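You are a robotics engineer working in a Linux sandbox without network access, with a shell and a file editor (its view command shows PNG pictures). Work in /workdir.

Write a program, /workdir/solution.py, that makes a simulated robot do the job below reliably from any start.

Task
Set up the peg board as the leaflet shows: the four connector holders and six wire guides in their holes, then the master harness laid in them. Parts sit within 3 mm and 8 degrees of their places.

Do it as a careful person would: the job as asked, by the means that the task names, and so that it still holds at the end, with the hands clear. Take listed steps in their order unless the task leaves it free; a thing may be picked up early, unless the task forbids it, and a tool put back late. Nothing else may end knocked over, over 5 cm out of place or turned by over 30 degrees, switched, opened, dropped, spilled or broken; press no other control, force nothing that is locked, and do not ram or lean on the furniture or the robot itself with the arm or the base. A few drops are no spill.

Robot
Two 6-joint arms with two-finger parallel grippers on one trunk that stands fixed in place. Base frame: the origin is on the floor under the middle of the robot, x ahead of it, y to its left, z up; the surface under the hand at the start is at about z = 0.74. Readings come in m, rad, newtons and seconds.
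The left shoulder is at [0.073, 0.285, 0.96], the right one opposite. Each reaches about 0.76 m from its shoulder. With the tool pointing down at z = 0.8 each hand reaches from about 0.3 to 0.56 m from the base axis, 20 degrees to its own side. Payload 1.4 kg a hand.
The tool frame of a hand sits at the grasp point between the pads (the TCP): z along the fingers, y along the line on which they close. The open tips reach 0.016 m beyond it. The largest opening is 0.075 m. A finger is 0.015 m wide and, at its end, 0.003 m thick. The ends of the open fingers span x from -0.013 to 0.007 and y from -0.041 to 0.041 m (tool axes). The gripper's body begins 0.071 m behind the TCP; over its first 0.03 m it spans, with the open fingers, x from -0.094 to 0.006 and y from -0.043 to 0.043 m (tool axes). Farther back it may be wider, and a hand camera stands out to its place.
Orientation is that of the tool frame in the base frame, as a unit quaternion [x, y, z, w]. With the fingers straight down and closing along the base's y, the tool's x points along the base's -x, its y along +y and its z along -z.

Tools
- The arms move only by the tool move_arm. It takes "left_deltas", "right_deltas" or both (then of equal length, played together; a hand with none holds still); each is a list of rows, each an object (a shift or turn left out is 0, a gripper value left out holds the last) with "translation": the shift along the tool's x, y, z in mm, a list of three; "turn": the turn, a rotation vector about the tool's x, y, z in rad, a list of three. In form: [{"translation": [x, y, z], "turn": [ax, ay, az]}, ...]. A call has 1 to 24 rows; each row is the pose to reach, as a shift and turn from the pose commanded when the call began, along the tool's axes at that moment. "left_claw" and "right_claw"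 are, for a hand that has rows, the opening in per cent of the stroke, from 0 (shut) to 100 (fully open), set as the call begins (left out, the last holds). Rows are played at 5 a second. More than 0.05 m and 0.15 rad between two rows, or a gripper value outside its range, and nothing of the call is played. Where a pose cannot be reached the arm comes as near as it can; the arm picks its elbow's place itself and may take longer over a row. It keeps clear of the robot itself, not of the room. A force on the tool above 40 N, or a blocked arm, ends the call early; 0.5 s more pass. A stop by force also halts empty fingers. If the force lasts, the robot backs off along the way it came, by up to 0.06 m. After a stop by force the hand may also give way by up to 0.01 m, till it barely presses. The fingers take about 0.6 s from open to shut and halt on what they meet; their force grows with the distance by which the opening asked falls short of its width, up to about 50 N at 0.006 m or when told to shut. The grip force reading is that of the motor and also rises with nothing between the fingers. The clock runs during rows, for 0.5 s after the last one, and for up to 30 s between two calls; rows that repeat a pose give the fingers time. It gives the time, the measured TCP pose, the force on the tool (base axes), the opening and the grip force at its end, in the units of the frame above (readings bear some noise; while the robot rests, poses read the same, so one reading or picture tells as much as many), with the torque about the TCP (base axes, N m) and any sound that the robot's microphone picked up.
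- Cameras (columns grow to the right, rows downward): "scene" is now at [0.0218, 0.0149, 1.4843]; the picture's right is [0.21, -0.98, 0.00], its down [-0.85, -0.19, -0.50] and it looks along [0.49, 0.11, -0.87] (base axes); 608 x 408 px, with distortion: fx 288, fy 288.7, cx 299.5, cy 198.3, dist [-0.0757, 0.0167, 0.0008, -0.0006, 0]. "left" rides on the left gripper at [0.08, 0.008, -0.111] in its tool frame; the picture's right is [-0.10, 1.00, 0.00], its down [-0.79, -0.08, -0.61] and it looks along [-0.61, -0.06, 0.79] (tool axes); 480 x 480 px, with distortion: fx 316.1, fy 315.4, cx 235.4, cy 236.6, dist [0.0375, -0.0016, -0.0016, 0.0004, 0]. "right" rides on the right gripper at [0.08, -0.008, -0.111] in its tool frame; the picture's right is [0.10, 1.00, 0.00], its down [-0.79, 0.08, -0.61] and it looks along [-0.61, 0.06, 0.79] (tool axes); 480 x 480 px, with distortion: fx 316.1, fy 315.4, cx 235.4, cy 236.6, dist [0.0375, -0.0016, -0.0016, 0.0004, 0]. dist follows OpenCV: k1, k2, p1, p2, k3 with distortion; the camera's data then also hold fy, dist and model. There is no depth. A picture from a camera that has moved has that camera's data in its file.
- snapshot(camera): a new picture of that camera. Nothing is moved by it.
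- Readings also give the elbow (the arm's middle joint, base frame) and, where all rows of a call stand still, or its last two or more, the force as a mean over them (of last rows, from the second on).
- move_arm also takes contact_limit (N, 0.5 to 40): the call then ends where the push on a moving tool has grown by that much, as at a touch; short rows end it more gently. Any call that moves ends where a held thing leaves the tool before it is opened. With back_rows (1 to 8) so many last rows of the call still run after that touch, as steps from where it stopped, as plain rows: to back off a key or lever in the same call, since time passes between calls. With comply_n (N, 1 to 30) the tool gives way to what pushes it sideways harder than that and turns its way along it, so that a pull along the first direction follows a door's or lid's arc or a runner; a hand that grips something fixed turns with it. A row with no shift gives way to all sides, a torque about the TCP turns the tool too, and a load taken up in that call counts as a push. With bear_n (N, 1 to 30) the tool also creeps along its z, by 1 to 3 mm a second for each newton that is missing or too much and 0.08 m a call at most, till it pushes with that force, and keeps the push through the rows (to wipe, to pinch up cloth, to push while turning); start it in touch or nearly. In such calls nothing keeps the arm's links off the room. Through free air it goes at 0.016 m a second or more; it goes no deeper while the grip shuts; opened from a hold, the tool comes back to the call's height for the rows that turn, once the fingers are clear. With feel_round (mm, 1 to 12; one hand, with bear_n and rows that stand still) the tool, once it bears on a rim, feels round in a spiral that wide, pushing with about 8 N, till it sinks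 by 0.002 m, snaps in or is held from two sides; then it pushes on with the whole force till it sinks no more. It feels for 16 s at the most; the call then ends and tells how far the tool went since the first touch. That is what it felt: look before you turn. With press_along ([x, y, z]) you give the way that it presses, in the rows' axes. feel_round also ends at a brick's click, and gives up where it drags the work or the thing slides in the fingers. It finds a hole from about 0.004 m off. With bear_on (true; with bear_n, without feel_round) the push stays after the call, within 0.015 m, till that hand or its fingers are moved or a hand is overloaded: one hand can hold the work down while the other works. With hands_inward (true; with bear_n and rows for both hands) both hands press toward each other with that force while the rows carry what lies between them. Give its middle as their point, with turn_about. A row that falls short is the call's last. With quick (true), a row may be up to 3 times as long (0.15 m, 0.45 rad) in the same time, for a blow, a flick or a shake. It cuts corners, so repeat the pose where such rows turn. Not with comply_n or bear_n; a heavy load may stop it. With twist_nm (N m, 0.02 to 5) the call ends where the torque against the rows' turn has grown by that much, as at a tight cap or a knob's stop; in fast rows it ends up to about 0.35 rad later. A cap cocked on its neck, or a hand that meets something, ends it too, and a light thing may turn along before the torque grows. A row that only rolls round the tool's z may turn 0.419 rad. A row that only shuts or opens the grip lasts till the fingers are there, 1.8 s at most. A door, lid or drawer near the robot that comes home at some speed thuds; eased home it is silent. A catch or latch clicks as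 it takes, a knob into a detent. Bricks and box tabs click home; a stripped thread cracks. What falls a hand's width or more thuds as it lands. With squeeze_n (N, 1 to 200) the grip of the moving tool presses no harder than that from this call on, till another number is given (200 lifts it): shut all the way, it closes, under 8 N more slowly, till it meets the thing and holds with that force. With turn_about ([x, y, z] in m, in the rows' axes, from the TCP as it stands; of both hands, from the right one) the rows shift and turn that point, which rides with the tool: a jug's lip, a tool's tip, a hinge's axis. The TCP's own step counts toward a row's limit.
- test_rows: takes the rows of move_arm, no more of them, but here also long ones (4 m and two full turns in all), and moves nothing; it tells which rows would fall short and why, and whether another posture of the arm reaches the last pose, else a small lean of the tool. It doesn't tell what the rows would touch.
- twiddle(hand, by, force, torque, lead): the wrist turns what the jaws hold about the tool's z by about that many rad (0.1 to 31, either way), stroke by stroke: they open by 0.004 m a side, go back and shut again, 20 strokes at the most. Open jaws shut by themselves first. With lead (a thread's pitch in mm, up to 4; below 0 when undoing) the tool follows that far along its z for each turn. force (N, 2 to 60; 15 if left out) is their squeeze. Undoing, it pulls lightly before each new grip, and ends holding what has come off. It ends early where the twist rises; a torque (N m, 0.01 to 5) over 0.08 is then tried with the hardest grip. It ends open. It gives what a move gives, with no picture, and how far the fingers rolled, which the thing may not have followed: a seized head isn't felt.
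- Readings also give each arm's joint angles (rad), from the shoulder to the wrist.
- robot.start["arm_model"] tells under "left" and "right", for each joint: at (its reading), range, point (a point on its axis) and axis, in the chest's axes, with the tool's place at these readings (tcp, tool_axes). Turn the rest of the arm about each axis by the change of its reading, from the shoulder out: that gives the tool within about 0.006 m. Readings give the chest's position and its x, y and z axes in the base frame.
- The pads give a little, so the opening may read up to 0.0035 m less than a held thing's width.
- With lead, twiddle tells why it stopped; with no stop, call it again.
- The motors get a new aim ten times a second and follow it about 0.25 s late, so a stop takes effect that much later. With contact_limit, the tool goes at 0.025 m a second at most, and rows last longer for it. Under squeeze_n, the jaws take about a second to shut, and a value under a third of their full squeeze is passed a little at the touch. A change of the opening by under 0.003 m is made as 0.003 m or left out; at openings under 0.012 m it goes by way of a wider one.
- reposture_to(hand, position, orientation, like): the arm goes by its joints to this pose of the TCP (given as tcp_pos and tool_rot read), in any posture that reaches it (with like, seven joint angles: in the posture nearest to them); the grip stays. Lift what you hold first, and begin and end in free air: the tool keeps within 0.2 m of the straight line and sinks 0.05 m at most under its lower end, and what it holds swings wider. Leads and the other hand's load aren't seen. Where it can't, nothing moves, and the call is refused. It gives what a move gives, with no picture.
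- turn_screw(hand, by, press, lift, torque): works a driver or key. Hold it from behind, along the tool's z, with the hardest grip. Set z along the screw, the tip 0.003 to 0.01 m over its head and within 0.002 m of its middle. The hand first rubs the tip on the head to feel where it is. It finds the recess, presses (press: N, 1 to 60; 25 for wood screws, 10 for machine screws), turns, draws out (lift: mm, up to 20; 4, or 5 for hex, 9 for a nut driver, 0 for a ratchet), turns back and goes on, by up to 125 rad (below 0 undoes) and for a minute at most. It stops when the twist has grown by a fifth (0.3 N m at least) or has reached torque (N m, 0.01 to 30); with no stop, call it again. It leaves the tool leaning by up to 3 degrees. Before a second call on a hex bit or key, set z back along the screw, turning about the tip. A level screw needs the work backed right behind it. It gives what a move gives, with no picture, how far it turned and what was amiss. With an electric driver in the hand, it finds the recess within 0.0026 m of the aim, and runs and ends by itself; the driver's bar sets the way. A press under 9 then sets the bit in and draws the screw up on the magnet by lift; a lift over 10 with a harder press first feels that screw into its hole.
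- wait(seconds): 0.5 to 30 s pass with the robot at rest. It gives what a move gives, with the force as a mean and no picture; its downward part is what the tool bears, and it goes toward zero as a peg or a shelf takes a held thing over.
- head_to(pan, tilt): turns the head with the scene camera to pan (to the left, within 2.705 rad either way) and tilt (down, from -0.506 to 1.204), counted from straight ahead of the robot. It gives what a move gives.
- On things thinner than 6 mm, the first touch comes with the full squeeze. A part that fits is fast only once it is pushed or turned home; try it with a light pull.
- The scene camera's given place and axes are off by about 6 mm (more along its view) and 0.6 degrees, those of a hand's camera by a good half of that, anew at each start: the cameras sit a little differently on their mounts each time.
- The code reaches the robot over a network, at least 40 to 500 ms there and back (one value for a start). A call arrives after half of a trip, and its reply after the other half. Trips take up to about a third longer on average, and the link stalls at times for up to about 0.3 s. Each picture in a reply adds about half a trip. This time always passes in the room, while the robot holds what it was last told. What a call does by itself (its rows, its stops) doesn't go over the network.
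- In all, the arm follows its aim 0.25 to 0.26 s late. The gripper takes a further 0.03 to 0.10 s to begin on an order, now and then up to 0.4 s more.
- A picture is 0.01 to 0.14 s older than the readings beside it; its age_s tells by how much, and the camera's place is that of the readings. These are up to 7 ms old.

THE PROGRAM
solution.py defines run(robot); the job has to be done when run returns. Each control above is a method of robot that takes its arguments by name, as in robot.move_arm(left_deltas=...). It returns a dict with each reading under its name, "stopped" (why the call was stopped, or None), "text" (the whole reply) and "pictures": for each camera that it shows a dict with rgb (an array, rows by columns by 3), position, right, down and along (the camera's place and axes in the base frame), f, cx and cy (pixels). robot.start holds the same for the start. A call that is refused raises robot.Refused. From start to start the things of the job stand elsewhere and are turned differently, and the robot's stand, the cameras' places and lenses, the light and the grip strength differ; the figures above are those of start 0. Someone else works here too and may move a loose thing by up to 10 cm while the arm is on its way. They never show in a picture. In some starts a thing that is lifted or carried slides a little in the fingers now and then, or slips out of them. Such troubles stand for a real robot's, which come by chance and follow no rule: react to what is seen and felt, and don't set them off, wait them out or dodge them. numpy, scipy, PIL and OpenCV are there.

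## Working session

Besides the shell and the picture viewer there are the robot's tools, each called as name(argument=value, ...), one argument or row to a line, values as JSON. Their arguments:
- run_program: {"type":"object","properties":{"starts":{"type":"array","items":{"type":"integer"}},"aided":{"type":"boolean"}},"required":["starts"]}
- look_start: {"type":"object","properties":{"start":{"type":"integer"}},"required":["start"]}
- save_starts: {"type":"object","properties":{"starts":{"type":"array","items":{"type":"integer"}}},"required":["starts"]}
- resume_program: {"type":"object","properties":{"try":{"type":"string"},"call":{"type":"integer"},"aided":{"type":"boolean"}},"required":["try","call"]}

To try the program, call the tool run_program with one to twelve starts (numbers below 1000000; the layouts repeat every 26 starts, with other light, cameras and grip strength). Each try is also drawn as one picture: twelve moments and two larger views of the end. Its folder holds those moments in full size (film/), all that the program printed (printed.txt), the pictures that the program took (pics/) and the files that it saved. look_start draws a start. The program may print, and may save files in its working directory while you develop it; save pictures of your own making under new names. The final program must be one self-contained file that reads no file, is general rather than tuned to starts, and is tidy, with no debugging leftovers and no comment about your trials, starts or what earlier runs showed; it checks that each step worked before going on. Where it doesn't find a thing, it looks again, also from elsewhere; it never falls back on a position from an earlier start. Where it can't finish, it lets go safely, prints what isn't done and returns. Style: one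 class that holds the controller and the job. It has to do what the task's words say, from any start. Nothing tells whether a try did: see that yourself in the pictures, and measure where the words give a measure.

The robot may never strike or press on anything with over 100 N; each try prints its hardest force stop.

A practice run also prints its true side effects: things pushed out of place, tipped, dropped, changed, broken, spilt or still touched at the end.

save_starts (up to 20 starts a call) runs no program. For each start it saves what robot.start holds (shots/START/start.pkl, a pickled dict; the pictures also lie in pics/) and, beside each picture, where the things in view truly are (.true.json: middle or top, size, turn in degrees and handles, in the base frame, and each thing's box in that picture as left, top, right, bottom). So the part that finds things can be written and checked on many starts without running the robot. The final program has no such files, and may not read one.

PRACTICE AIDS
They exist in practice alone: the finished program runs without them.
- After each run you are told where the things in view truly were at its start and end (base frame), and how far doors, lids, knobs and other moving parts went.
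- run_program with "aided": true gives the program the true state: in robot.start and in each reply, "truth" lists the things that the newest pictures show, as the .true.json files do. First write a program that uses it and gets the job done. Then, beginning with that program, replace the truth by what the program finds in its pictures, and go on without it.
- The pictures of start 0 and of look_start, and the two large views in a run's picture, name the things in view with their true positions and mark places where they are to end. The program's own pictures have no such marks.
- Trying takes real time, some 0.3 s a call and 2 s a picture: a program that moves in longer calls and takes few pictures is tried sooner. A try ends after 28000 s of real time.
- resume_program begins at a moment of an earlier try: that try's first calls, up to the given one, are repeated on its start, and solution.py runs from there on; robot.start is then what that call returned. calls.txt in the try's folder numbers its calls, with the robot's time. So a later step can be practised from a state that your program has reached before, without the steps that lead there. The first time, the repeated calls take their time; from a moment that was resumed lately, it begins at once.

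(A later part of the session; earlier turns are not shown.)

View /workdir/runs/022_start24/film.png

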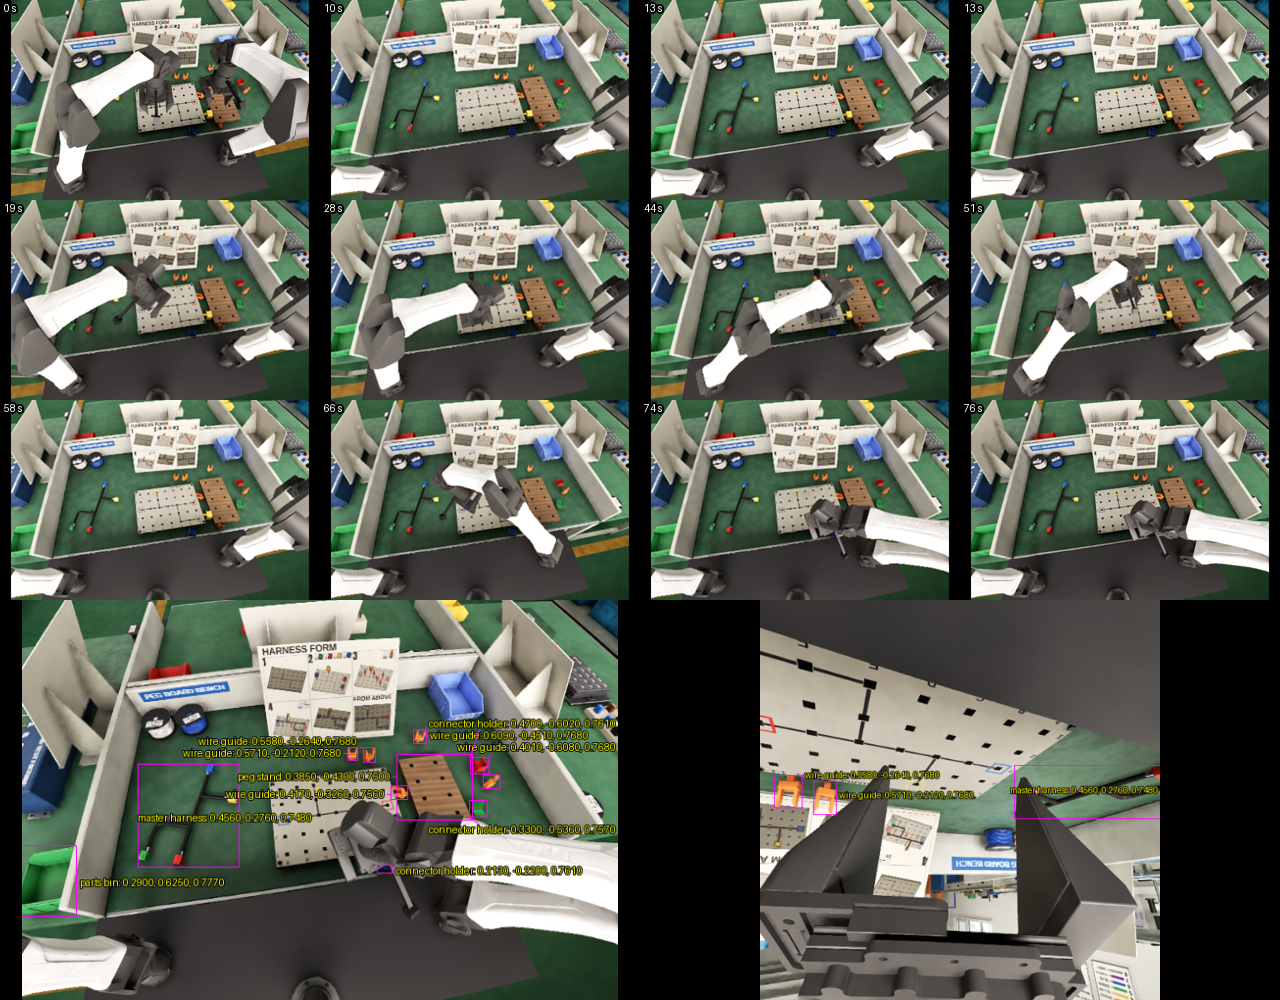

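View /workdir/runs/022_start23/film.png

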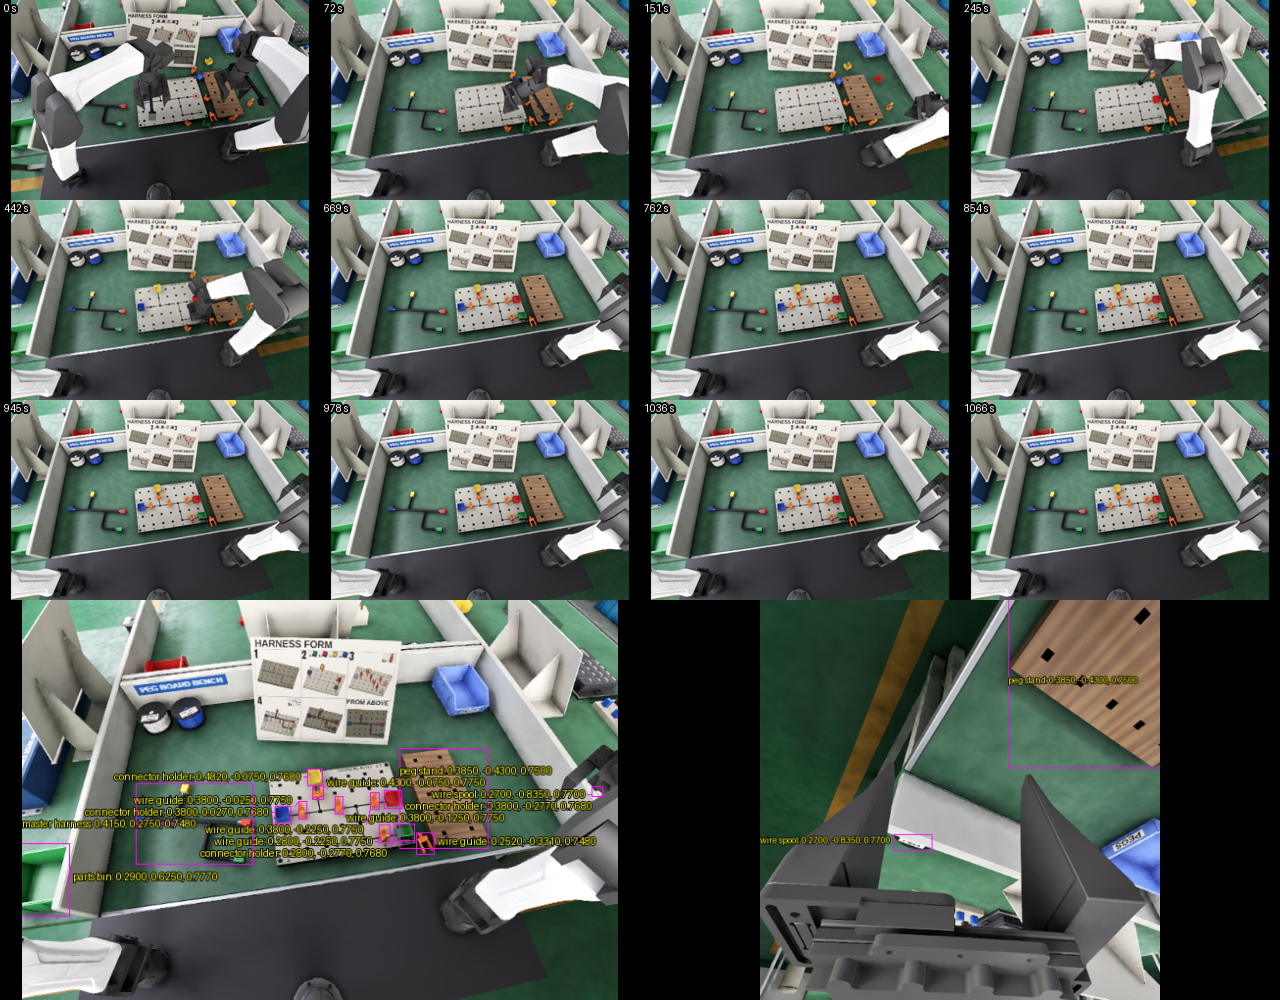

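```bash
cd /workdir/dev; ls; wc -l src/*; cat src/30_class.py src/31_arm.py
```

```text
__pycache__
bench.py
build.py
cal.py
cal2.py
cal3.py
cal4.py
core.py
core_pre_tidy.py
drop.py
ds.py
dv.py
ed.py
eq.py
eqc.py
exp1.py
exp2.py
exp3.py
exp4.py
exp5.py
exp6.py
exp7.py
final_v1.py
fr.py
fr2.py
fr3.py
k0.py
kin.py
lint.py
plot.py
rec.py
rp.py
sm.sh
spy.py
src
src_old1
src_old2
src_old3
src_old4
src_old5
src_old6
st.py
t1.py
t10.py
t11.py
t12.py
t13.py
t2.py
t20.py
t21.py
t22.py
t23.py
t24.py
t25.py
t26.py
t27.py
t28.py
t3.py
t30.py
t31.py
t32.py
t33.py
t34.py
t35.py
t36.py
t37.py
t38.py
t39.py
t4.py
t40.py
t41.py
t42.py
t43.py
t44.py
t45.py
t46.py
t47.py
t48.py
t5.py
t50.py
t51.py
t52.py
t6.py
t7.py
t8.py
t9.py
tidy1.py
tidy2.py
tp.py
util.py
   258 src/00_head.py
   206 src/10_shapes.py
   241 src/20_vision.py
    85 src/25_grasps.py
    29 src/30_class.py
   192 src/31_arm.py
   242 src/32_board.py
   298 src/33_scene.py
   124 src/34_plan.py
   178 src/35_handle.py
   149 src/36_job.py
  2002 total


class PegBoardJob:
    """The controller of both arms and the job that they do.

    A step that does not work raises RuntimeError; the job then looks again and plans anew.
    """

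    def __init__(self, robot):
        self.robot = robot
        self.state = robot.start
        self.command = {hand: None for hand in HANDS}
        self.opening = {hand: FULL_OPENING for hand in HANDS}
        self.drive = {hand: np.zeros(6) for hand in HANDS}
        self.bias = {hand: LEAD_BIAS for hand in HANDS}
        self.errors = {hand: CALIBRATION_MEAN.copy() for hand in HANDS}
        self.fixes = {hand: [] for hand in HANDS}
        self.mount = {hand: camera_mount(hand) for hand in HANDS}
        self.fingertips = {}
        self.calibrated = set()
        self.least_room, self.skew_count = EFFORTS[0]
        self.whites = {camera: [] for camera in (*HANDS, "scene")}
        self.random = np.random.default_rng(0)
        self.board = self.stand = self.leaflet = self.held = None
        self.stale, self.inspected = True, False
        kinds = [("guide" if colour == "orange" else "holder", colour) for colour, _, _ in LAYOUT]
        self.things = [dict(kind=kind, colour=colour, pose=None, seat=None, rough=False, moves=0, failed=[])
                       for kind, colour in kinds + [("harness", "master")]]
        self.parts, self.harness = self.things[:-1], self.things[-1]

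    # ---------------------------------------------------------------- the arms

    def call(self, control, **arguments):
        """Calls a control of the robot and keeps its readings."""
        reply = getattr(self.robot, control)(**arguments)
        if "clock" in reply:
            self.state = reply
        return reply

    def joints(self, hand):
        """The joint readings, refined by the finer reading of the TCP."""
        q = np.delete(np.array(self.state[hand + "_joint angles"], float), 2)
        jacobian = arm_jacobian(hand, q)[:3]
        miss = np.array(self.state[hand + "_tcp_pos"]) - arm_chain(hand, q)[0][:3, 3]
        return q + jacobian.T @ np.linalg.solve(jacobian @ jacobian.T + 0.01 * np.eye(3), miss)

    def width(self, hand):
        return float(self.state[hand + "_width"])

    def tool_at(self, hand, q, drive=0.0):
        return calibrated_tool(hand, q, drive, self.errors[hand])

    def tool(self, hand):
        """The true pose of the tool in the world frame."""
        return self.tool_at(hand, self.joints(hand), self.drive[hand])

    def joints_for(self, hand, tool, drive=0.0, rounds=3):
        """The joint readings at which the tool truly has these poses."""
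        q = arm_joints(hand, tool)
        for _ in range(rounds):
            near = np.clip(q, JOINT_LOW + [0, 0, 0.25, 0, 0, 0], JOINT_HIGH)
            q = arm_joints(hand, tool @ invert(self.tool_at(hand, near, drive)) @ arm_chain(hand, near)[0])
        return q

    def take_command(self, hand):
        """Makes the commanded pose known by ordering the pose that the arm has; needs free air."""
        q = np.clip(self.joints(hand), JOINT_LOW + 0.01, JOINT_HIGH - 0.01)
        self.command[hand] = tool = arm_chain(hand, q)[0]
        try:
            self.call("reposture_to", hand=hand, position=tool[:3, 3].tolist(), like=np.insert(q, 2, 0.0).tolist(),
                      orientation=Rotation.from_matrix(tool[:3, :3]).as_quat().tolist())
        except self.robot.Refused:
            pass

    def play(self, hand, aims):
        """Commands these joint angles, one a row; tells whether the arm was stopped or fell short."""
        poses = list(arm_chain(hand, np.clip(aims, JOINT_LOW + 0.002, JOINT_HIGH - 0.002))[0])
        path, last = [], self.command[hand]
        for pose in poses:
            step = step_between(last, pose)
            count = int(max(np.linalg.norm(step[:3]) / 0.14, np.linalg.norm(step[3:]) / 0.047)) + 1
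            path += [last @ nudge(step * (i + 1) / count) for i in range(count)]
            last = pose
        claw = float(np.clip(100 * self.opening[hand] / FULL_OPENING, 0, 100))
        while path:
            count = min(len(path), 20)
            steps = step_between(self.command[hand], np.array(path[:count]))
            rows = [{"translation": (1000 * s[3:]).tolist(), "turn": s[:3].tolist()} for s in steps]
            before = self.joints(hand)
            reply = self.call("move_arm", **{hand + "_deltas": rows, hand + "_claw": claw})
            self.command[hand], path = path[count - 1], path[count:]
            self.drive[hand] = np.clip(self.drive[hand] + (self.joints(hand) - before) / 0.003, -1, 1)
            if reply["stopped"] or "out of reach" in reply["text"]:
                self.command[hand] = arm_chain(hand, self.joints(hand))[0]
                return True
        return False

    def follow(self, hand, postures, rest=1, learn=False):
        """Moves through postures with the command leading each joint by what its friction takes."""
        at = self.joints(hand)
        aim, way, aims = arm_joints(hand, self.command[hand]), np.zeros(6), []
        for posture in np.array(postures, float).reshape(-1, 6):
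            moving = np.abs(posture - at) > JOINT_STEP
            way, at = np.where(moving, np.sign(posture - at), way), np.where(moving, posture, at)
            friction = FRICTION_LEAD + LOAD_LEAD * np.abs(joint_loads(*arm_chain(hand, posture)))
            aim = np.where(moving, posture + way * friction + self.bias[hand], aim)
            aims.append(aim)
        stopped = self.play(hand, np.array(aims + [aim] * rest))
        if learn and not stopped:
            change = 0.5 * np.clip(at - self.joints(hand), -0.01, 0.01) * np.abs(way)
            self.bias[hand] = np.clip(self.bias[hand] + change, LEAD_BIAS - 0.015, LEAD_BIAS + 0.015)
        return stopped

    @staticmethod
    def joint_path(hand, corners, pace=1.0):
        """Postures, one a row, along straight lines in joint space; they ease in and out."""
        corners = np.array(corners, float)
        legs = [np.linspace(a, b, 20, endpoint=False) for a, b in zip(corners, corners[1:])]
        dense = np.vstack(legs + [corners[-1:]])
        poses = arm_chain(hand, dense)[0]
        steps = step_between(poses[:-1], poses[1:])
        cost = np.maximum(np.linalg.norm(steps[:, :3], axis=1) / 0.125, np.linalg.norm(steps[:, 3:], axis=1) / 0.04)
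        along = np.r_[0.0, np.cumsum(cost / pace + 1e-9)]
        count = int(along[-1]) + 3
        weights = np.minimum(1.0, np.minimum(0.5 * (np.arange(count) + 1), 0.33 * (count - np.arange(count))))
        marks = np.cumsum(weights) / weights.sum() * along[-1]
        return np.array([np.interp(marks, along, column) for column in dense.T]).T

    def airspace(self, but=None):
        """The obstacles for free travel: what is known, and a layer over the bench as high as any part."""
        return self.obstacles(but) + [block(LAYER, self.board)]

    def load(self):
        """Points on the held thing, in the tool's frame."""
        if not self.held:
            return np.zeros((0, 3))
        return carry(self.held["in hand"], SHAPES[self.held["thing"]["kind"]]["edges"][::4, 0])

    def room(self, hand, postures, blocks):
        """The gap between the arm, with what it holds, and these blocks at each posture."""
        postures = np.asarray(postures)
        tools, (centres, radii) = self.tool_at(hand, postures), gripper_spheres(self.width(hand))
        return np.min([clearance(carry(tools, centres), radii, blocks),
                       clearance(carry(tools, self.load()), 0.002, blocks + TRUNK),
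                       clearance(*arm_spheres(hand, postures), blocks), trunk_gap(hand, postures)], 0)

    def travel(self, hand, goal):
        """Goes to a posture through free air; tells whether there was a way."""
        start, blocks = self.joints(hand), self.airspace(self.held and self.held["thing"])
        least = min(0.015, *self.room(hand, [start, goal], blocks)) - 0.003
        routes, ends = [[start, goal]], np.array([start, goal])
        for rise in (0.04, 0.08):
            routes.append([start, *self.joints_for(hand, shifted(self.tool_at(hand, ends), rise * EZ), rounds=1), goal])
        for rise in (0.12, 0.25):
            routes.append([start, *(ends - [0, rise, 0, 0, 0, 0]), goal])
        for route in (routes[0], routes[1], routes[3]):
            half = len(route) // 2
            routes.append(route[:half] + [np.r_[q[0], PARKED[1:5], q[5]] for q in (start, goal)] + route[half:])
        for route in routes:
            reachable = joint_room(np.array(route[1:])).min() > 0
            if reachable and self.room(hand, self.joint_path(hand, route, 0.4), blocks).min() >= least:
                if self.follow(hand, self.joint_path(hand, route), rest=2):
                    raise RuntimeError("the %s arm was stopped on its way" % hand)
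                return True
        return False

    def park(self, hand):
        """Folds an arm out of the way of the other one and of the scene camera."""
        if np.abs(self.joints(hand) - PARKED).max() > 0.1:
            self.opening[hand] = FULL_OPENING
            if not self.travel(hand, PARKED):
                raise RuntimeError("the %s arm has no free way" % hand)

    def glide(self, hand, *goals, pace=0.008, learn=False):
        """Moves the tool along straight lines; gives the step by which it misses the last goal."""
        poses = []
        for start, goal in zip([self.tool(hand), *goals], goals):
            shift, rotation = goal[:3, 3] - start[:3, 3], step_between(start, goal)[:3]
            count = int(max(np.linalg.norm(shift) / pace, np.linalg.norm(rotation) / 0.05)) + 2
            shares = np.linspace(0, 1, count + 1)[1:, None]
            poses += list(frame(start[:3, 3] + shares * shift, start[:3, :3] @ turn(shares * rotation)))
        postures = self.joints_for(hand, np.array(poses), self.drive[hand])
        if joint_room(postures).min() < -0.03:
            raise RuntimeError("the %s arm cannot reach there" % hand)
        if self.follow(hand, postures, learn=learn):
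            raise RuntimeError("the %s arm was stopped" % hand)
        return step_between(goals[-1], self.tool(hand))

    def settle(self, hand, goal, tolerance, lever=0.03):
        """Glides to a pose in free air and takes up what the joints' friction leaves over."""
        for _ in range(3):
            if np.linalg.norm(self.glide(hand, goal, learn=True) * np.repeat([lever, 1.0], 3)) < tolerance:
                break

    def hover(self, hand, tool, rise):
        """Goes through free air to a place straight above this pose of the tool."""
        if not self.travel(hand, self.joints_for(hand, shifted(tool, rise * EZ))):
            raise RuntimeError("the %s arm has no free way" % hand)
        self.take_command(hand)

    def withdraw(self, hand, rise=None):
        """Lifts the hand, with what it holds, by this much or else as far as free travel needs."""
        tool = self.tool(hand)
        if rise is None:
            rise = FREE_HEIGHT - carry(tool, np.vstack([gripper_spheres(self.width(hand))[0], self.load()]))[:, 2].min()
        if rise > 0.004:
            way = EZ if self.held else way_out(tool)
            goals = np.array([shifted(tool, min(0.04, 0.7 * rise) * way), shifted(tool, rise * EZ)])
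            if joint_room(self.joints_for(hand, goals)).min() > -0.02:
                self.glide(hand, *goals, pace=0.01)
            else:
                q = self.joints(hand)
                self.follow(hand, np.linspace(q, q - np.eye(6)[1] * rise / abs(arm_jacobian(hand, q)[2, 1]), 10))

    def set_opening(self, hand, opening):
        self.opening[hand] = opening
        self.play(hand, [arm_joints(hand, self.command[hand])] * 4)

    def relax(self, hand):
        """Takes all push off the tool."""
        self.play(hand, [self.joints(hand) + self.bias[hand]] * 2)
```

```bash
cd /workdir/dev; cat src/00_head.py src/32_board.py
```

```text
"""Sets up the harness peg board: four connector holders, six wire guides, then the master harness.

All places are kept in a world frame that is tied to the board. The board's holes serve as a
calibration target for the arms, parts are found by fitting their shapes to the hand cameras'
pictures, and a grasp planner turns lying parts upright, by way of a spare hole where needed.
"""
import itertools

import cv2
import numpy as np
from numpy.lib.stride_tricks import sliding_window_view
from scipy.spatial import ConvexHull, cKDTree
from scipy.spatial.transform import Rotation

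cv2.setNumThreads(1)

HANDS = ("right", "left")
SIDE = {"right": 1.0, "left": -1.0}
EY, EZ = np.eye(3)[1:]
DOWN = np.diag([-1.0, 1.0, -1.0])

# The arm: joint ranges, the TCP as seen from the wrist's centre, and the posture out of the way.
JOINT_LOW = np.array([-1.9, -1.535, 0.035, -1.535, 0.035, -2.059])
JOINT_HIGH = np.array([1.9, 2.059, 3.054, 1.535, 3.106, 2.059])
JOINT_USUAL = np.array([0.0, 0.4, 1.6, 0.9, 1.57, 0.0])
WRIST_TO_TCP = np.array([0.044, 0.0, 0.1663])
PARKED = np.array([-1.15, -0.05, 1.7, 1.3, np.pi / 2, 0.0])

# How far a joint's command has to lead it, unloaded and for each N m; its least step; what its travel counts.
FRICTION_LEAD = np.array([0.005, 0.0065, 0.0015, 0.0085, 0.0105, 0.01])
LOAD_LEAD = np.array([0.0, 0.0018, 0.0023, 0.011, 0.007, 0.0])
LEAD_BIAS = np.array([0.0, -0.002, -0.002, 0.0, 0.0, 0.0])
JOINT_STEP = np.array([0.0007, 0.0006, 0.0006, 0.001, 0.001, 0.002])
JOINT_WEIGHT = np.array([1.5, 1.5, 1.5, 1.0, 1.0, 0.6])

# The gripper: its stroke, how much the pads give, and the tips that its camera sees.
FULL_OPENING = 0.075
PAD_GIVE = 0.0007
OPEN_FINGERTIPS = np.array([[0.0063, -0.039, 0.0144], [0.0063, 0.039, 0.0144]])

# The head's pan and tilt for a picture of the bench, and those from which it looks again.
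HEAD_POSES = ((-0.15, 1.05), (0.3, 1.1), (-0.5, 0.95))

# Spread of the arm's unknown errors: joint zeros, camera mount, arm base, sag, play, gear ratio.
CALIBRATION_SPREAD = np.r_[0.01, 0.015, 0.015, 0.04, 0.04, 0.04, [0.015] * 3, [0.004] * 3,
                           [0.015] * 3, [0.012] * 3, 1e-6, 0.0012, 0.0008, 0.006, 0.004, 0.002,
                           0.002, 0.001, 0.0007, 0.0007, 0.0007, 0.0007, [0.004] * 6]
CALIBRATION_MEAN = np.r_[np.zeros(18), 0.0, 0.001, 0.0, 0.01, 0.001, 0.001,
                         -0.0036, -0.001, -0.0002, -0.0008, -0.001, -0.001, np.zeros(6)]

# The gaps between an open finger and the thing, the wider one preferred; the height from which travel is free.
FINGER_GAPS = (0.007, 0.004)
FREE_HEIGHT = 0.822

# The fingers dip this much deeper round a cable than their clearance from the bench would let them.
CABLE_DIP = 0.0012

# Where a peg is tried, one place after the other: offsets from its hole along and across the fingers' pads.
SEARCH_PATTERN = 0.001 * np.array([[-0.4, 0], [-2.1, 0], [1.5, 0], [-0.4, 1.5], [-0.4, -1.5], [-3.7, 0], [3.1, 0]])

# The job is given up after so many setbacks or seconds.
MOST_SETBACKS = 30
MOST_SECONDS = 6000

# The board: its holes are named by column letter and row number, as printed on it.
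BENCH_Z = 0.739
BOARD_Z = 0.76
PITCH = 0.05
HOLE_NAMES = [c + r for r in "12345" for c in "ABCDEFG"]
HOLE_GRID = np.array([[(r - 2) * PITCH, (3 - c) * PITCH, 0.0] for r in range(5) for c in range(7)])


def unit(v):
    v = np.asarray(v, float)
    return v / np.maximum(np.linalg.norm(v, axis=-1, keepdims=True), 1e-12)


def turn(vector):
    """Rotation matrices of rotation vectors."""
    vector = np.array(vector, float)
    return Rotation.from_rotvec(vector.reshape(-1, 3)).as_matrix().reshape(vector.shape[:-1] + (3, 3))


def turn_vector(matrix):
    matrix = np.array(matrix, float)
    return Rotation.from_matrix(matrix.reshape(-1, 3, 3)).as_rotvec().reshape(matrix.shape[:-2] + (3,))


def about(axis, angle):
    """Rotation matrices about the coordinate axis with this index."""
    angle = np.asarray(angle, float)
    i, j = (axis + 1) % 3, (axis + 2) % 3
    out = np.zeros(angle.shape + (3, 3))
    out[..., axis, axis] = 1.0
    out[..., i, i] = out[..., j, j] = np.cos(angle)
    out[..., j, i] = np.sin(angle)
    out[..., i, j] = -out[..., j, i]
    return out


def frame(position=(0.0, 0.0, 0.0), rotation=np.eye(3)):
    """Poses as 4 by 4 matrices."""
    position, rotation = np.asarray(position, float), np.asarray(rotation, float)
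    out = np.zeros(np.broadcast_shapes(position.shape[:-1], rotation.shape[:-2]) + (4, 4))
    out[..., :3, :3], out[..., :3, 3], out[..., 3, 3] = rotation, position, 1.0
    return out


def invert(pose):
    back = np.swapaxes(pose[..., :3, :3], -1, -2)
    return frame(-(back @ pose[..., :3, 3:])[..., 0], back)


def nudge(step):
    """The pose of a step given as rotation vector and shift."""
    step = np.asarray(step, float)
    return frame(step[..., 3:], turn(step[..., :3]))


def step_between(a, b):
    """The step, in the axes of pose a, that leads to pose b."""
    delta = invert(a) @ b
    return np.concatenate([turn_vector(delta[..., :3, :3]), delta[..., :3, 3]], -1)


def carry(pose, points):
    """Points given in the frame of a pose (or of each of several), in the outer frame."""
    return np.asarray(points) @ np.swapaxes(pose[..., :3, :3], -1, -2) + pose[..., None, :3, 3]


def shifted(pose, shift):
    return frame(shift) @ pose


def level_fit(model, seen):
    """The level pose that carries the model's points nearest to the seen ones."""
    a, b = (model - model.mean(0)) * [1, 1, 0], seen - seen.mean(0)
    rotation = about(2, np.arctan2(np.cross(a, b)[:, 2].sum(), (a * b).sum()))
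    return frame(seen.mean(0) - rotation @ model.mean(0), rotation)


def arm_chain(hand, q):
    """Tool pose, and a point on and the direction of each joint's axis, at joint angles q."""
    q, side = np.asarray(q, float), SIDE[hand]
    plane = about(2, side * q[..., 0])
    upper = plane @ about(1, q[..., 1])
    fore = upper @ about(1, q[..., 2] - np.pi / 2)
    wrist = fore @ about(1, q[..., 3] - np.pi / 2)
    tool = wrist @ about(0, side * (np.pi / 2 - q[..., 4])) @ about(2, -side * q[..., 5]) @ DOWN
    root = np.array([0.06, -0.3 * side, 0.96]) + 0.0 * plane[..., 0]
    shoulder = root + 0.02 * plane[..., 0]
    elbow = shoulder + 0.264 * upper[..., 2]
    knuckle = elbow + fore @ [0.245, 0.0, 0.06]
    centre = knuckle - 0.074 * wrist[..., 2]
    points = np.stack([root, shoulder, elbow, knuckle, centre, centre], -2)
    across = plane[..., 1]
    axes = np.stack([side * plane[..., 2], across, across, across, -side * wrist[..., 0], side * tool[..., 2]], -2)
    return frame(centre + tool @ WRIST_TO_TCP, tool), points, axes


def arm_jacobian(hand, q):
    tool, points, axes = arm_chain(hand, q)
    return np.vstack([np.cross(axes, tool[:3, 3] - points).T, axes.T])


def arm_joints(hand, tool):
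    """Joint angles, elbow up, for tool poses; beyond the reach the elbow's angle leaves its range."""
    side, rotation = SIDE[hand], tool[..., :3, :3]
    centre = tool[..., :3, 3] - rotation @ WRIST_TO_TCP - [0.06, -0.3 * side, 0.96]
    heading = np.arctan2(centre[..., 1], centre[..., 0])
    local = about(2, -heading) @ rotation
    sway = np.arcsin(np.clip(-local[..., 1, 2], -1, 1))
    pitch = np.arctan2(-local[..., 0, 2], -local[..., 2, 2])
    rest = about(0, sway) @ about(1, -pitch) @ local @ DOWN
    roll = -np.arctan2(rest[..., 1, 0], rest[..., 0, 0])
    out = np.hypot(centre[..., 0], centre[..., 1]) - 0.02 + 0.074 * np.sin(pitch)
    up = centre[..., 2] + 0.074 * np.cos(pitch)
    upper, fore = 0.264, np.hypot(0.245, 0.06)
    cosine = (out ** 2 + up ** 2 - upper ** 2 - fore ** 2) / (2 * upper * fore)
    bend = np.arccos(np.clip(cosine, -1, 1))
    q1 = np.arctan2(out, up) - np.arctan2(fore * np.sin(bend), upper + fore * np.cos(bend))
    q2 = bend + np.arctan2(0.06, 0.245)
    q3 = (pitch - q1 - q2) % (2 * np.pi) - np.pi
    return np.stack([side * heading, q1, np.where(cosine > 1, -1.0, q2), q3, np.pi / 2 + side * sway, side * roll], -1)


def joint_room(q):
    """How far postures are from the joints' limits and from a stretched elbow, in rad."""
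    room = np.minimum(q - JOINT_LOW, JOINT_HIGH - q).min(-1)
    return np.minimum(room, (q[..., 2] - 0.4) / 2)


def joint_loads(tool, points, axes):
    """The torque that the arm's weight puts on each joint."""
    p = np.moveaxis(points, -2, 0)
    masses = [(1, 1.4, (p[1] + p[2]) / 2), (2, 1.0, (p[2] + p[3]) / 2), (3, 0.45, (p[3] + p[4]) / 2),
              (4, 0.4, p[4]), (5, 0.7, carry(tool, [[-0.035, 0.0, -0.09]])[..., 0, :])]
    loads = np.zeros(points.shape[:-1])
    for link, mass, centre in masses:
        lever = centre[..., None, :] - points
        torque = 9.81 * mass * (lever[..., 0] * axes[..., 1] - lever[..., 1] * axes[..., 0])
        loads += torque * (np.arange(6) <= link)
    return loads


def camera_mount(hand):
    """The hand camera's pose in the tool's frame, as it is built."""
    side = SIDE[hand]
    along = unit([-0.6091, 0.0597 * side, 0.7909])
    right = unit([0.0975 * side, 0.9952, 0.0])
    down = unit(np.cross(along, right))
    return frame([0.0804, -0.008 * side, -0.111], np.array([np.cross(down, along), down, along]).T)


def calibrated_tool(hand, q, drive, errors):
    """Where the tool truly is at joint readings q, with the joints driven in directions drive."""
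    zero, base, sag, play, ratio = (errors[..., i:i + 6] for i in (0, 12, 18, 24, 30))
    true_q = q + zero + sag * joint_loads(*arm_chain(hand, q)) + play * drive + ratio * (q - JOINT_USUAL)
    pivot = frame([0.4, -0.1 * SIDE[hand], BOARD_Z])
    return pivot @ nudge(base) @ invert(pivot) @ arm_chain(hand, true_q)[0]


def calibrated_mount(hand, errors):
    return camera_mount(hand) @ nudge(errors[..., 6:12])


def project(lens, points):
    """Pixels of points that are given in the camera's frame."""
    depth = np.maximum(points[..., 2], 0.01)
    x, y = points[..., 0] / depth, points[..., 1] / depth
    k1, k2, p1, p2 = lens["dist"][:4]
    r2 = np.minimum(x * x + y * y, 3.0)
    gain = 1 + k1 * r2 + k2 * r2 * r2
    return np.stack([lens["f"] * (x * gain + 2 * p1 * x * y + p2 * (r2 + 2 * x * x)) + lens["cx"],
                     lens["fy"] * (y * gain + p1 * (r2 + 2 * y * y) + 2 * p2 * x * y) + lens["cy"]], -1)


def pixels_of(view, points):
    return project(view, carry(invert(view["pose"]), points))


def sight_lines(lens, pixels):
    """Directions, in the camera's frame, in which these pixels look."""
    matrix = np.array([[lens["f"], 0, lens["cx"]], [0, lens["fy"], lens["cy"]], [0, 0, 1.0]])
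    flat = cv2.undistortPoints(np.array(pixels, float).reshape(-1, 1, 2), matrix, np.array(lens["dist"], float))
    return np.c_[flat.reshape(-1, 2), np.ones(len(flat))]


def points_at_height(view, pixels, height):
    lines = sight_lines(view, pixels) @ view["pose"][:3, :3].T
    origin = view["pose"][:3, 3]
    return origin + lines * ((height - origin[2]) / np.minimum(lines[:, 2], -1e-3))[:, None]


def sample(image, pixels):
    """Values of a picture at fractional pixels; pixels has the shape (rows, columns, 2)."""
    return cv2.remap(image, np.ascontiguousarray(pixels, np.float32), None, cv2.INTER_LINEAR,
                     borderMode=cv2.BORDER_REPLICATE)

    # ---------------------------------------------------------------- pictures and calibration

    def look(self, camera):
        """A new picture with the camera's pose in the world frame; the board's holes correct that pose."""
        view = dict(self.call("snapshot", camera=camera)["pictures"][camera])
        left, _, right = np.linalg.svd(np.array([view["right"], view["down"], view["along"]], float).T)
        view.update(camera=camera, pose=frame(view["position"], left @ right), fixed=False)
        view["holes"] = self.dark_spots(view)
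        if camera in HANDS:
            q = arm_joints(camera, view["pose"] @ invert(camera_mount(camera)))
            tool = self.tool_at(camera, q, self.drive[camera])
            view.update(q=q, drive=self.drive[camera].copy(), width=self.width(camera), tool=tool,
                        pose=tool @ self.mount[camera])
            if len(view["holes"]):
                beyond = carry(view["pose"], 0.3 * sight_lines(view, view["holes"]))
                view["holes"] = view["holes"][in_sight(view, beyond, [], 0)]
        on_board = np.zeros(view["rgb"].shape[:2], np.uint8)
        if self.board is not None:
            self.fix_on_board(view)
            paint(on_board, view, [carry(self.board, 0.97 * FURNITURE[1][1::2])])
        if camera in HANDS:
            view["tool"] = view["pose"] @ invert(self.mount[camera])
        if view["fixed"] and view["found"].sum() >= 12:
            between = pixels_of(view, carry(self.board, HOLE_GRID[view["found"]] + [0.018, 0.018, 0.0]))
            self.whites[camera].append(np.median(sample(view["rgb"], between[None])[0], 0))
        view["maps"] = colour_maps(view["rgb"], np.median(self.whites[camera] or [np.full(3, 200.0)], 0), on_board > 0)
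        return view

    @staticmethod
    def dark_spots(view):
        """Centres of the small black spots on a light ground."""
        near = view["camera"] in HANDS
        grey = view["rgb"].max(2).astype(np.float32)
        size = 35 if near else 11
        ground = cv2.morphologyEx(cv2.GaussianBlur(grey, (0, 0), 1.0), cv2.MORPH_CLOSE, np.ones((size, size), np.uint8))
        ratio = grey / np.maximum(ground, 1.0)
        dark, soft = (0.24, 0.32) if near else (0.5, 0.7)
        count, labels, boxes, _ = cv2.connectedComponentsWithStats(((ratio < dark) & (ground > 45)).astype(np.uint8))
        spots = []
        for label in range(1, count):
            x, y, w, h, area = boxes[label]
            if not (8 if near else 2) <= area <= 900 or min(x, y, grey.shape[1] - x - w, grey.shape[0] - y - h) < 3:
                continue
            window = np.s_[max(y - 5, 0):y + h + 5, max(x - 5, 0):x + w + 5]
            spot = (labels[window] == label).astype(np.uint8)
            grown = [cv2.dilate(spot, np.ones((n, n), np.uint8)) > 0 for n in (3, 5, 9)]
            if (ratio[window][grown[2] & ~grown[1]] > 0.68).mean() < 0.62:
                continue
            weight = np.clip((soft - ratio[window]) / (soft - 0.12), 0, 1) * grown[0]
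            rows, columns = np.indices(spot.shape)
            spots.append([(weight * columns).sum() / weight.sum() + window[1].start,
                          (weight * rows).sum() / weight.sum() + window[0].start])
        return np.array(spots).reshape(-1, 2)

    @staticmethod
    def fit_camera(view, pose, points, spread, gates):
        """Refines a camera pose on dark spots at known points; gives it with the matches and their information."""
        tree, start, fit = cKDTree(view["holes"]), pose, None
        for gate in gates:
            local = carry(invert(pose), points)
            distance, nearest = tree.query(project(view, local))
            found = (distance < gate) & (local[:, 2] > 0.05)
            if found.sum() < 3:
                return None
            for _ in range(3):
                guesses = pose @ nudge(np.vstack([np.zeros(6), 1e-5 * np.eye(6)]))
                pixels = project(view, carry(invert(guesses), points[found])).reshape(7, -1)
                miss = view["holes"][nearest[found]].ravel() - pixels[0]
                slope = (pixels[1:] - pixels[0]) / 1e-5
                weighted = slope / (0.2 ** 2 * (1 + (miss / (0.3 * gate)) ** 2))
                information = weighted @ slope.T
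                pull = step_between(pose, start) / spread ** 2
                pose = pose @ nudge(np.linalg.solve(information + np.diag(spread ** -2.0), weighted @ miss + pull))
            fit = {"pose": pose, "found": found, "information": information}
        return fit

    def fix_on_board(self, view):
        """Corrects a view's pose by the board's holes, and lets the arm's calibration learn from it."""
        if len(view["holes"]) < 4:
            return
        camera, points = view["camera"], carry(self.board, HOLE_GRID)
        known = camera in HANDS and len(self.fixes[camera]) >= 4
        if known:
            spread = np.r_[[0.012] * 3, [0.004] * 3] * (0.5 if camera in self.calibrated else 1.0)
            fit = self.fit_camera(view, view["pose"], points, spread, (10, 4, 1.5, 1.0))
        else:
            span = np.radians(np.arange(-8, 8.1, 1.0) if camera in HANDS else np.arange(-2, 2.1, 0.5))
            guesses = view["pose"] @ frame(rotation=turn(list(itertools.product(span, span, span[::2]))))
            distance = cKDTree(view["holes"]).query(project(view, carry(invert(guesses), points)))[0]
            order = np.argsort(-np.exp(-distance ** 2 / (50 if camera in HANDS else 8)).sum(1))[:60:4]
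            spread = np.r_[[0.1] * 3, [0.03] * 3] if camera in HANDS else np.r_[[0.02] * 3, [0.012] * 3]
            gates = (10, 5, 2.5, 1.2) if camera in HANDS else (5, 2.5, 1.5)
            fits = [f for f in (self.fit_camera(view, guesses[i], points, spread, gates) for i in order) if f]
            fits = [f for f in fits if np.linalg.norm(f["pose"][:3, 3] - view["pose"][:3, 3]) < 0.038]
            fit = max(fits, key=lambda f: f["found"].sum(), default=None)
        if fit is None or fit["found"].sum() < (5 if known else 12):
            return
        view.update(pose=fit["pose"], fixed=True, found=fit["found"])
        if camera in HANDS:
            noise = np.linalg.inv(fit["information"] + np.eye(6)) + np.diag(np.r_[[0.0015] * 3, [0.0004] * 3] ** 2)
            weights = np.linalg.cholesky(np.linalg.inv(noise)).T
            self.fixes[camera].append((view["q"], view["drive"], fit["pose"], weights))
            self.calibrate(camera)

    def calibrate(self, hand):
        """Fits the arm's errors to all the camera poses that the board has given, and to its fingertips."""
        fixes = self.fixes[hand][:10] + self.fixes[hand][10:][-60:]
        q, drive, poses, weights = (np.array(column) for column in zip(*fixes))
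        errors, count = self.errors[hand], len(CALIBRATION_MEAN)
        for _ in range(4 if len(q) < 6 else 1):
            guesses = errors + np.vstack([np.zeros(count), 1e-6 * np.eye(count)])
            mounts = calibrated_mount(hand, guesses)
            steps = step_between(poses, calibrated_tool(hand, q, drive, guesses[:, None]) @ mounts[:, None])
            miss = (weights @ steps[..., None]).reshape(count + 1, -1)
            trust = np.repeat(1 / (1 + (miss[0].reshape(-1, 6) ** 2).mean(1) / 9), 6) ** (len(q) >= 6)
            if hand in self.fingertips:
                lens, pixels = self.fingertips[hand]
                off = (project(lens, carry(invert(mounts), OPEN_FINGERTIPS)) - pixels).reshape(-1, 4) / 0.4
                miss, trust = np.hstack([miss, off]), np.r_[trust, np.ones(4)]
            slope = (miss[1:] - miss[0]) / 1e-6
            pull = (errors - CALIBRATION_MEAN) / CALIBRATION_SPREAD ** 2
            normal = slope * trust @ slope.T + np.diag(CALIBRATION_SPREAD ** -2.0)
            errors = errors - np.linalg.solve(normal, slope * trust @ miss[0] + pull)
        self.errors[hand], self.mount[hand] = errors, calibrated_mount(hand, errors)

    def find_fingertips(self, hand, views):
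        """Finds the open fingers' tips, which stand still in these views while the board behind them moves."""
        grey = np.percentile([view["rgb"].mean(2) for view in views], 80, axis=0)
        expected, tips = project(views[0], carry(invert(self.mount[hand]), OPEN_FINGERTIPS)), []
        for x, y in np.round(expected).astype(int) - 24:
            window = grey[y:y + 54, x:x + 48]
            light, dark = np.median(window[:10]), np.percentile(window[-16:], 15)
            share = np.clip((light - window) / max(light - dark, 1.0), 0, 1)
            labels = cv2.connectedComponents((share > 0.55).astype(np.uint8))[1]
            finger = labels == np.bincount(labels[-1], minlength=2)[1:].argmax() + 1
            share *= cv2.dilate(finger.astype(np.uint8), np.ones((3, 3), np.uint8))
            widths = share.sum(1)
            top = int(np.argmax(widths > 2.5))
            if top > 0:
                tips.append([x + np.average(np.arange(48), weights=share[top:top + 2].sum(0)),
                             y + top - (widths[top] - 2.5) / (widths[top] - widths[top - 1])])
        if len(tips) == 2 and np.abs(tips - expected).max() < 14 and np.ptp(tips - expected, axis=0).max() < 7:
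            self.fingertips[hand] = views[0], np.array(tips)
            self.calibrate(hand)

    @staticmethod
    def match_lattice(points, lattice, pitch, tolerance):
        """The level pose of a lattice of holes that explains most of these points, and how many."""
        if len(points) < 4:
            return None, 0
        tree, best = cKDTree(points[:, :2]), (None, 0)
        for i, j in sorted(tree.query_pairs(1.08 * pitch)):
            edge = points[j] - points[i]
            if np.linalg.norm(edge) < 0.92 * pitch:
                continue
            for quarter in (0, 1):
                yaw = np.arctan2(edge[1], edge[0]) + quarter * np.pi / 2
                rotation = about(2, (yaw + np.pi / 2) % np.pi - np.pi / 2)
                poses = frame(points[i] - lattice @ rotation.T, rotation)
                distance = tree.query(carry(poses, lattice)[..., :2])[0]
                score = np.exp(-(distance / (2 * tolerance)) ** 2).sum(1)
                if score.max() > best[1]:
                    best = poses[score.argmax()], score.max()
        pose, found = best[0], np.zeros(1, bool)
        for gate in (3, 2, 1) if pose is not None else ():
            distance, nearest = tree.query(carry(pose, lattice)[:, :2])
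            found = distance < gate * tolerance
            if found.sum() < 3:
                return None, 0
            pose = level_fit(lattice[found], points[nearest[found]])
        return pose, int(found.sum())

    def overview(self, head):
        """A picture of the bench from the scene camera, with the head at this pan and tilt."""
        self.call("head_to", pan=head[0], tilt=head[1])
        self.call("wait", seconds=0.5)
        return self.look("scene")

    def find_board(self):
        """Finds the board in the scene camera's picture; that fixes the world frame."""
        for view in map(self.overview, HEAD_POSES):
            if len(view["holes"]) >= 20:
                holes = points_at_height(view, view["holes"], BOARD_Z)
                pose, count = self.match_lattice(holes, HOLE_GRID, PITCH, 0.007)
                if count >= 27:
                    self.board = pose
                    return
        raise RuntimeError("the peg board was not found")

    def use(self, hand):
        """Gets the other arm out of the way, and calibrates this one on the board if that is still to do."""
        self.park(HANDS[hand == HANDS[0]])
        if hand in self.calibrated:
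            return
        targets = carry(self.board, box((-0.03,), (-0.1, 0.0, 0.1), (0.0,)))
        azimuth, elevation, distance, roll = box(np.radians(np.arange(-150, 151, 30)), np.radians([32, 50, 68, 82]),
                                                 (0.22, 0.29, 0.36), (-0.45, 0.0, 0.45)).T
        tools = self.viewpoint(hand, targets[:, None], distance, azimuth, elevation, roll=roll)
        postures, tools = self.vantages(hand, tools, 0.019)
        counts = np.array([self.would_see(hand, tool, carry(self.board, HOLE_GRID), []).sum() for tool in tools])
        postures, counts = postures[counts >= 16], counts[counts >= 16]
        chosen = list(postures[np.argsort(np.abs(postures - np.median(postures, 0)).sum(1) - 0.1 * counts)[:1]])
        while 0 < len(chosen) < 9:
            chosen.append(postures[np.linalg.norm((postures[:, None] - chosen) * JOINT_WEIGHT, axis=2).min(1).argmax()])
        views = self.tour(hand, chosen[:1]) + self.tour(hand, chosen[1:])
        if sum(view["fixed"] for view in views) < 4:
            raise RuntimeError("the %s hand's camera did not find the board" % hand)
        self.calibrated.add(hand)
        self.find_fingertips(hand, views)

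    def viewpoint(self, hand, target, distance, azimuth, elevation, roll=0.0):
        """Tool poses whose camera sees the target from these directions, clear of the fingers in the picture."""
        azimuth, elevation, roll = np.broadcast_arrays(azimuth, elevation, roll)
        level = np.cos(elevation)
        along = np.stack([np.cos(azimuth) * level, np.sin(azimuth) * level, -np.sin(elevation)], -1)
        right = np.stack([-np.sin(azimuth), np.cos(azimuth), 0 * azimuth], -1)
        sight = np.stack([right, np.cross(along, right), along], -1) @ about(2, roll + 0.1 * SIDE[hand])
        rotation = sight @ about(0, np.arctan(-0.3))
        return frame(target - np.asarray(distance)[..., None] * along, rotation) @ invert(self.mount[hand])

    def vantages(self, hand, tools, gap=0.008):
        """Those of these tool poses that the arm can take in free air, with their postures."""
        tools = tools.reshape(-1, 4, 4)
        postures = self.joints_for(hand, tools, rounds=1)
        keep = np.flatnonzero(joint_room(postures) > 0.1)
        keep = keep[self.room(hand, postures[keep], self.airspace()) > gap]
        return postures[keep], tools[keep]

    def would_see(self, hand, tool, points, screens):
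        """Which points the hand's camera would see from this pose of the tool."""
        view = dict(self.robot.start["pictures"][hand], pose=tool @ self.mount[hand], tool=tool, width=self.width(hand))
        return in_sight(view, points, screens, 15)

    def tour(self, hand, postures):
        """Takes a picture at each of these postures, the nearest first."""
        postures, views = list(postures), []
        while postures:
            posture = postures.pop(np.abs((np.array(postures) - self.joints(hand)) * JOINT_WEIGHT).max(1).argmin())
            if self.travel(hand, posture):
                views.append(self.look(hand))
        return views
```

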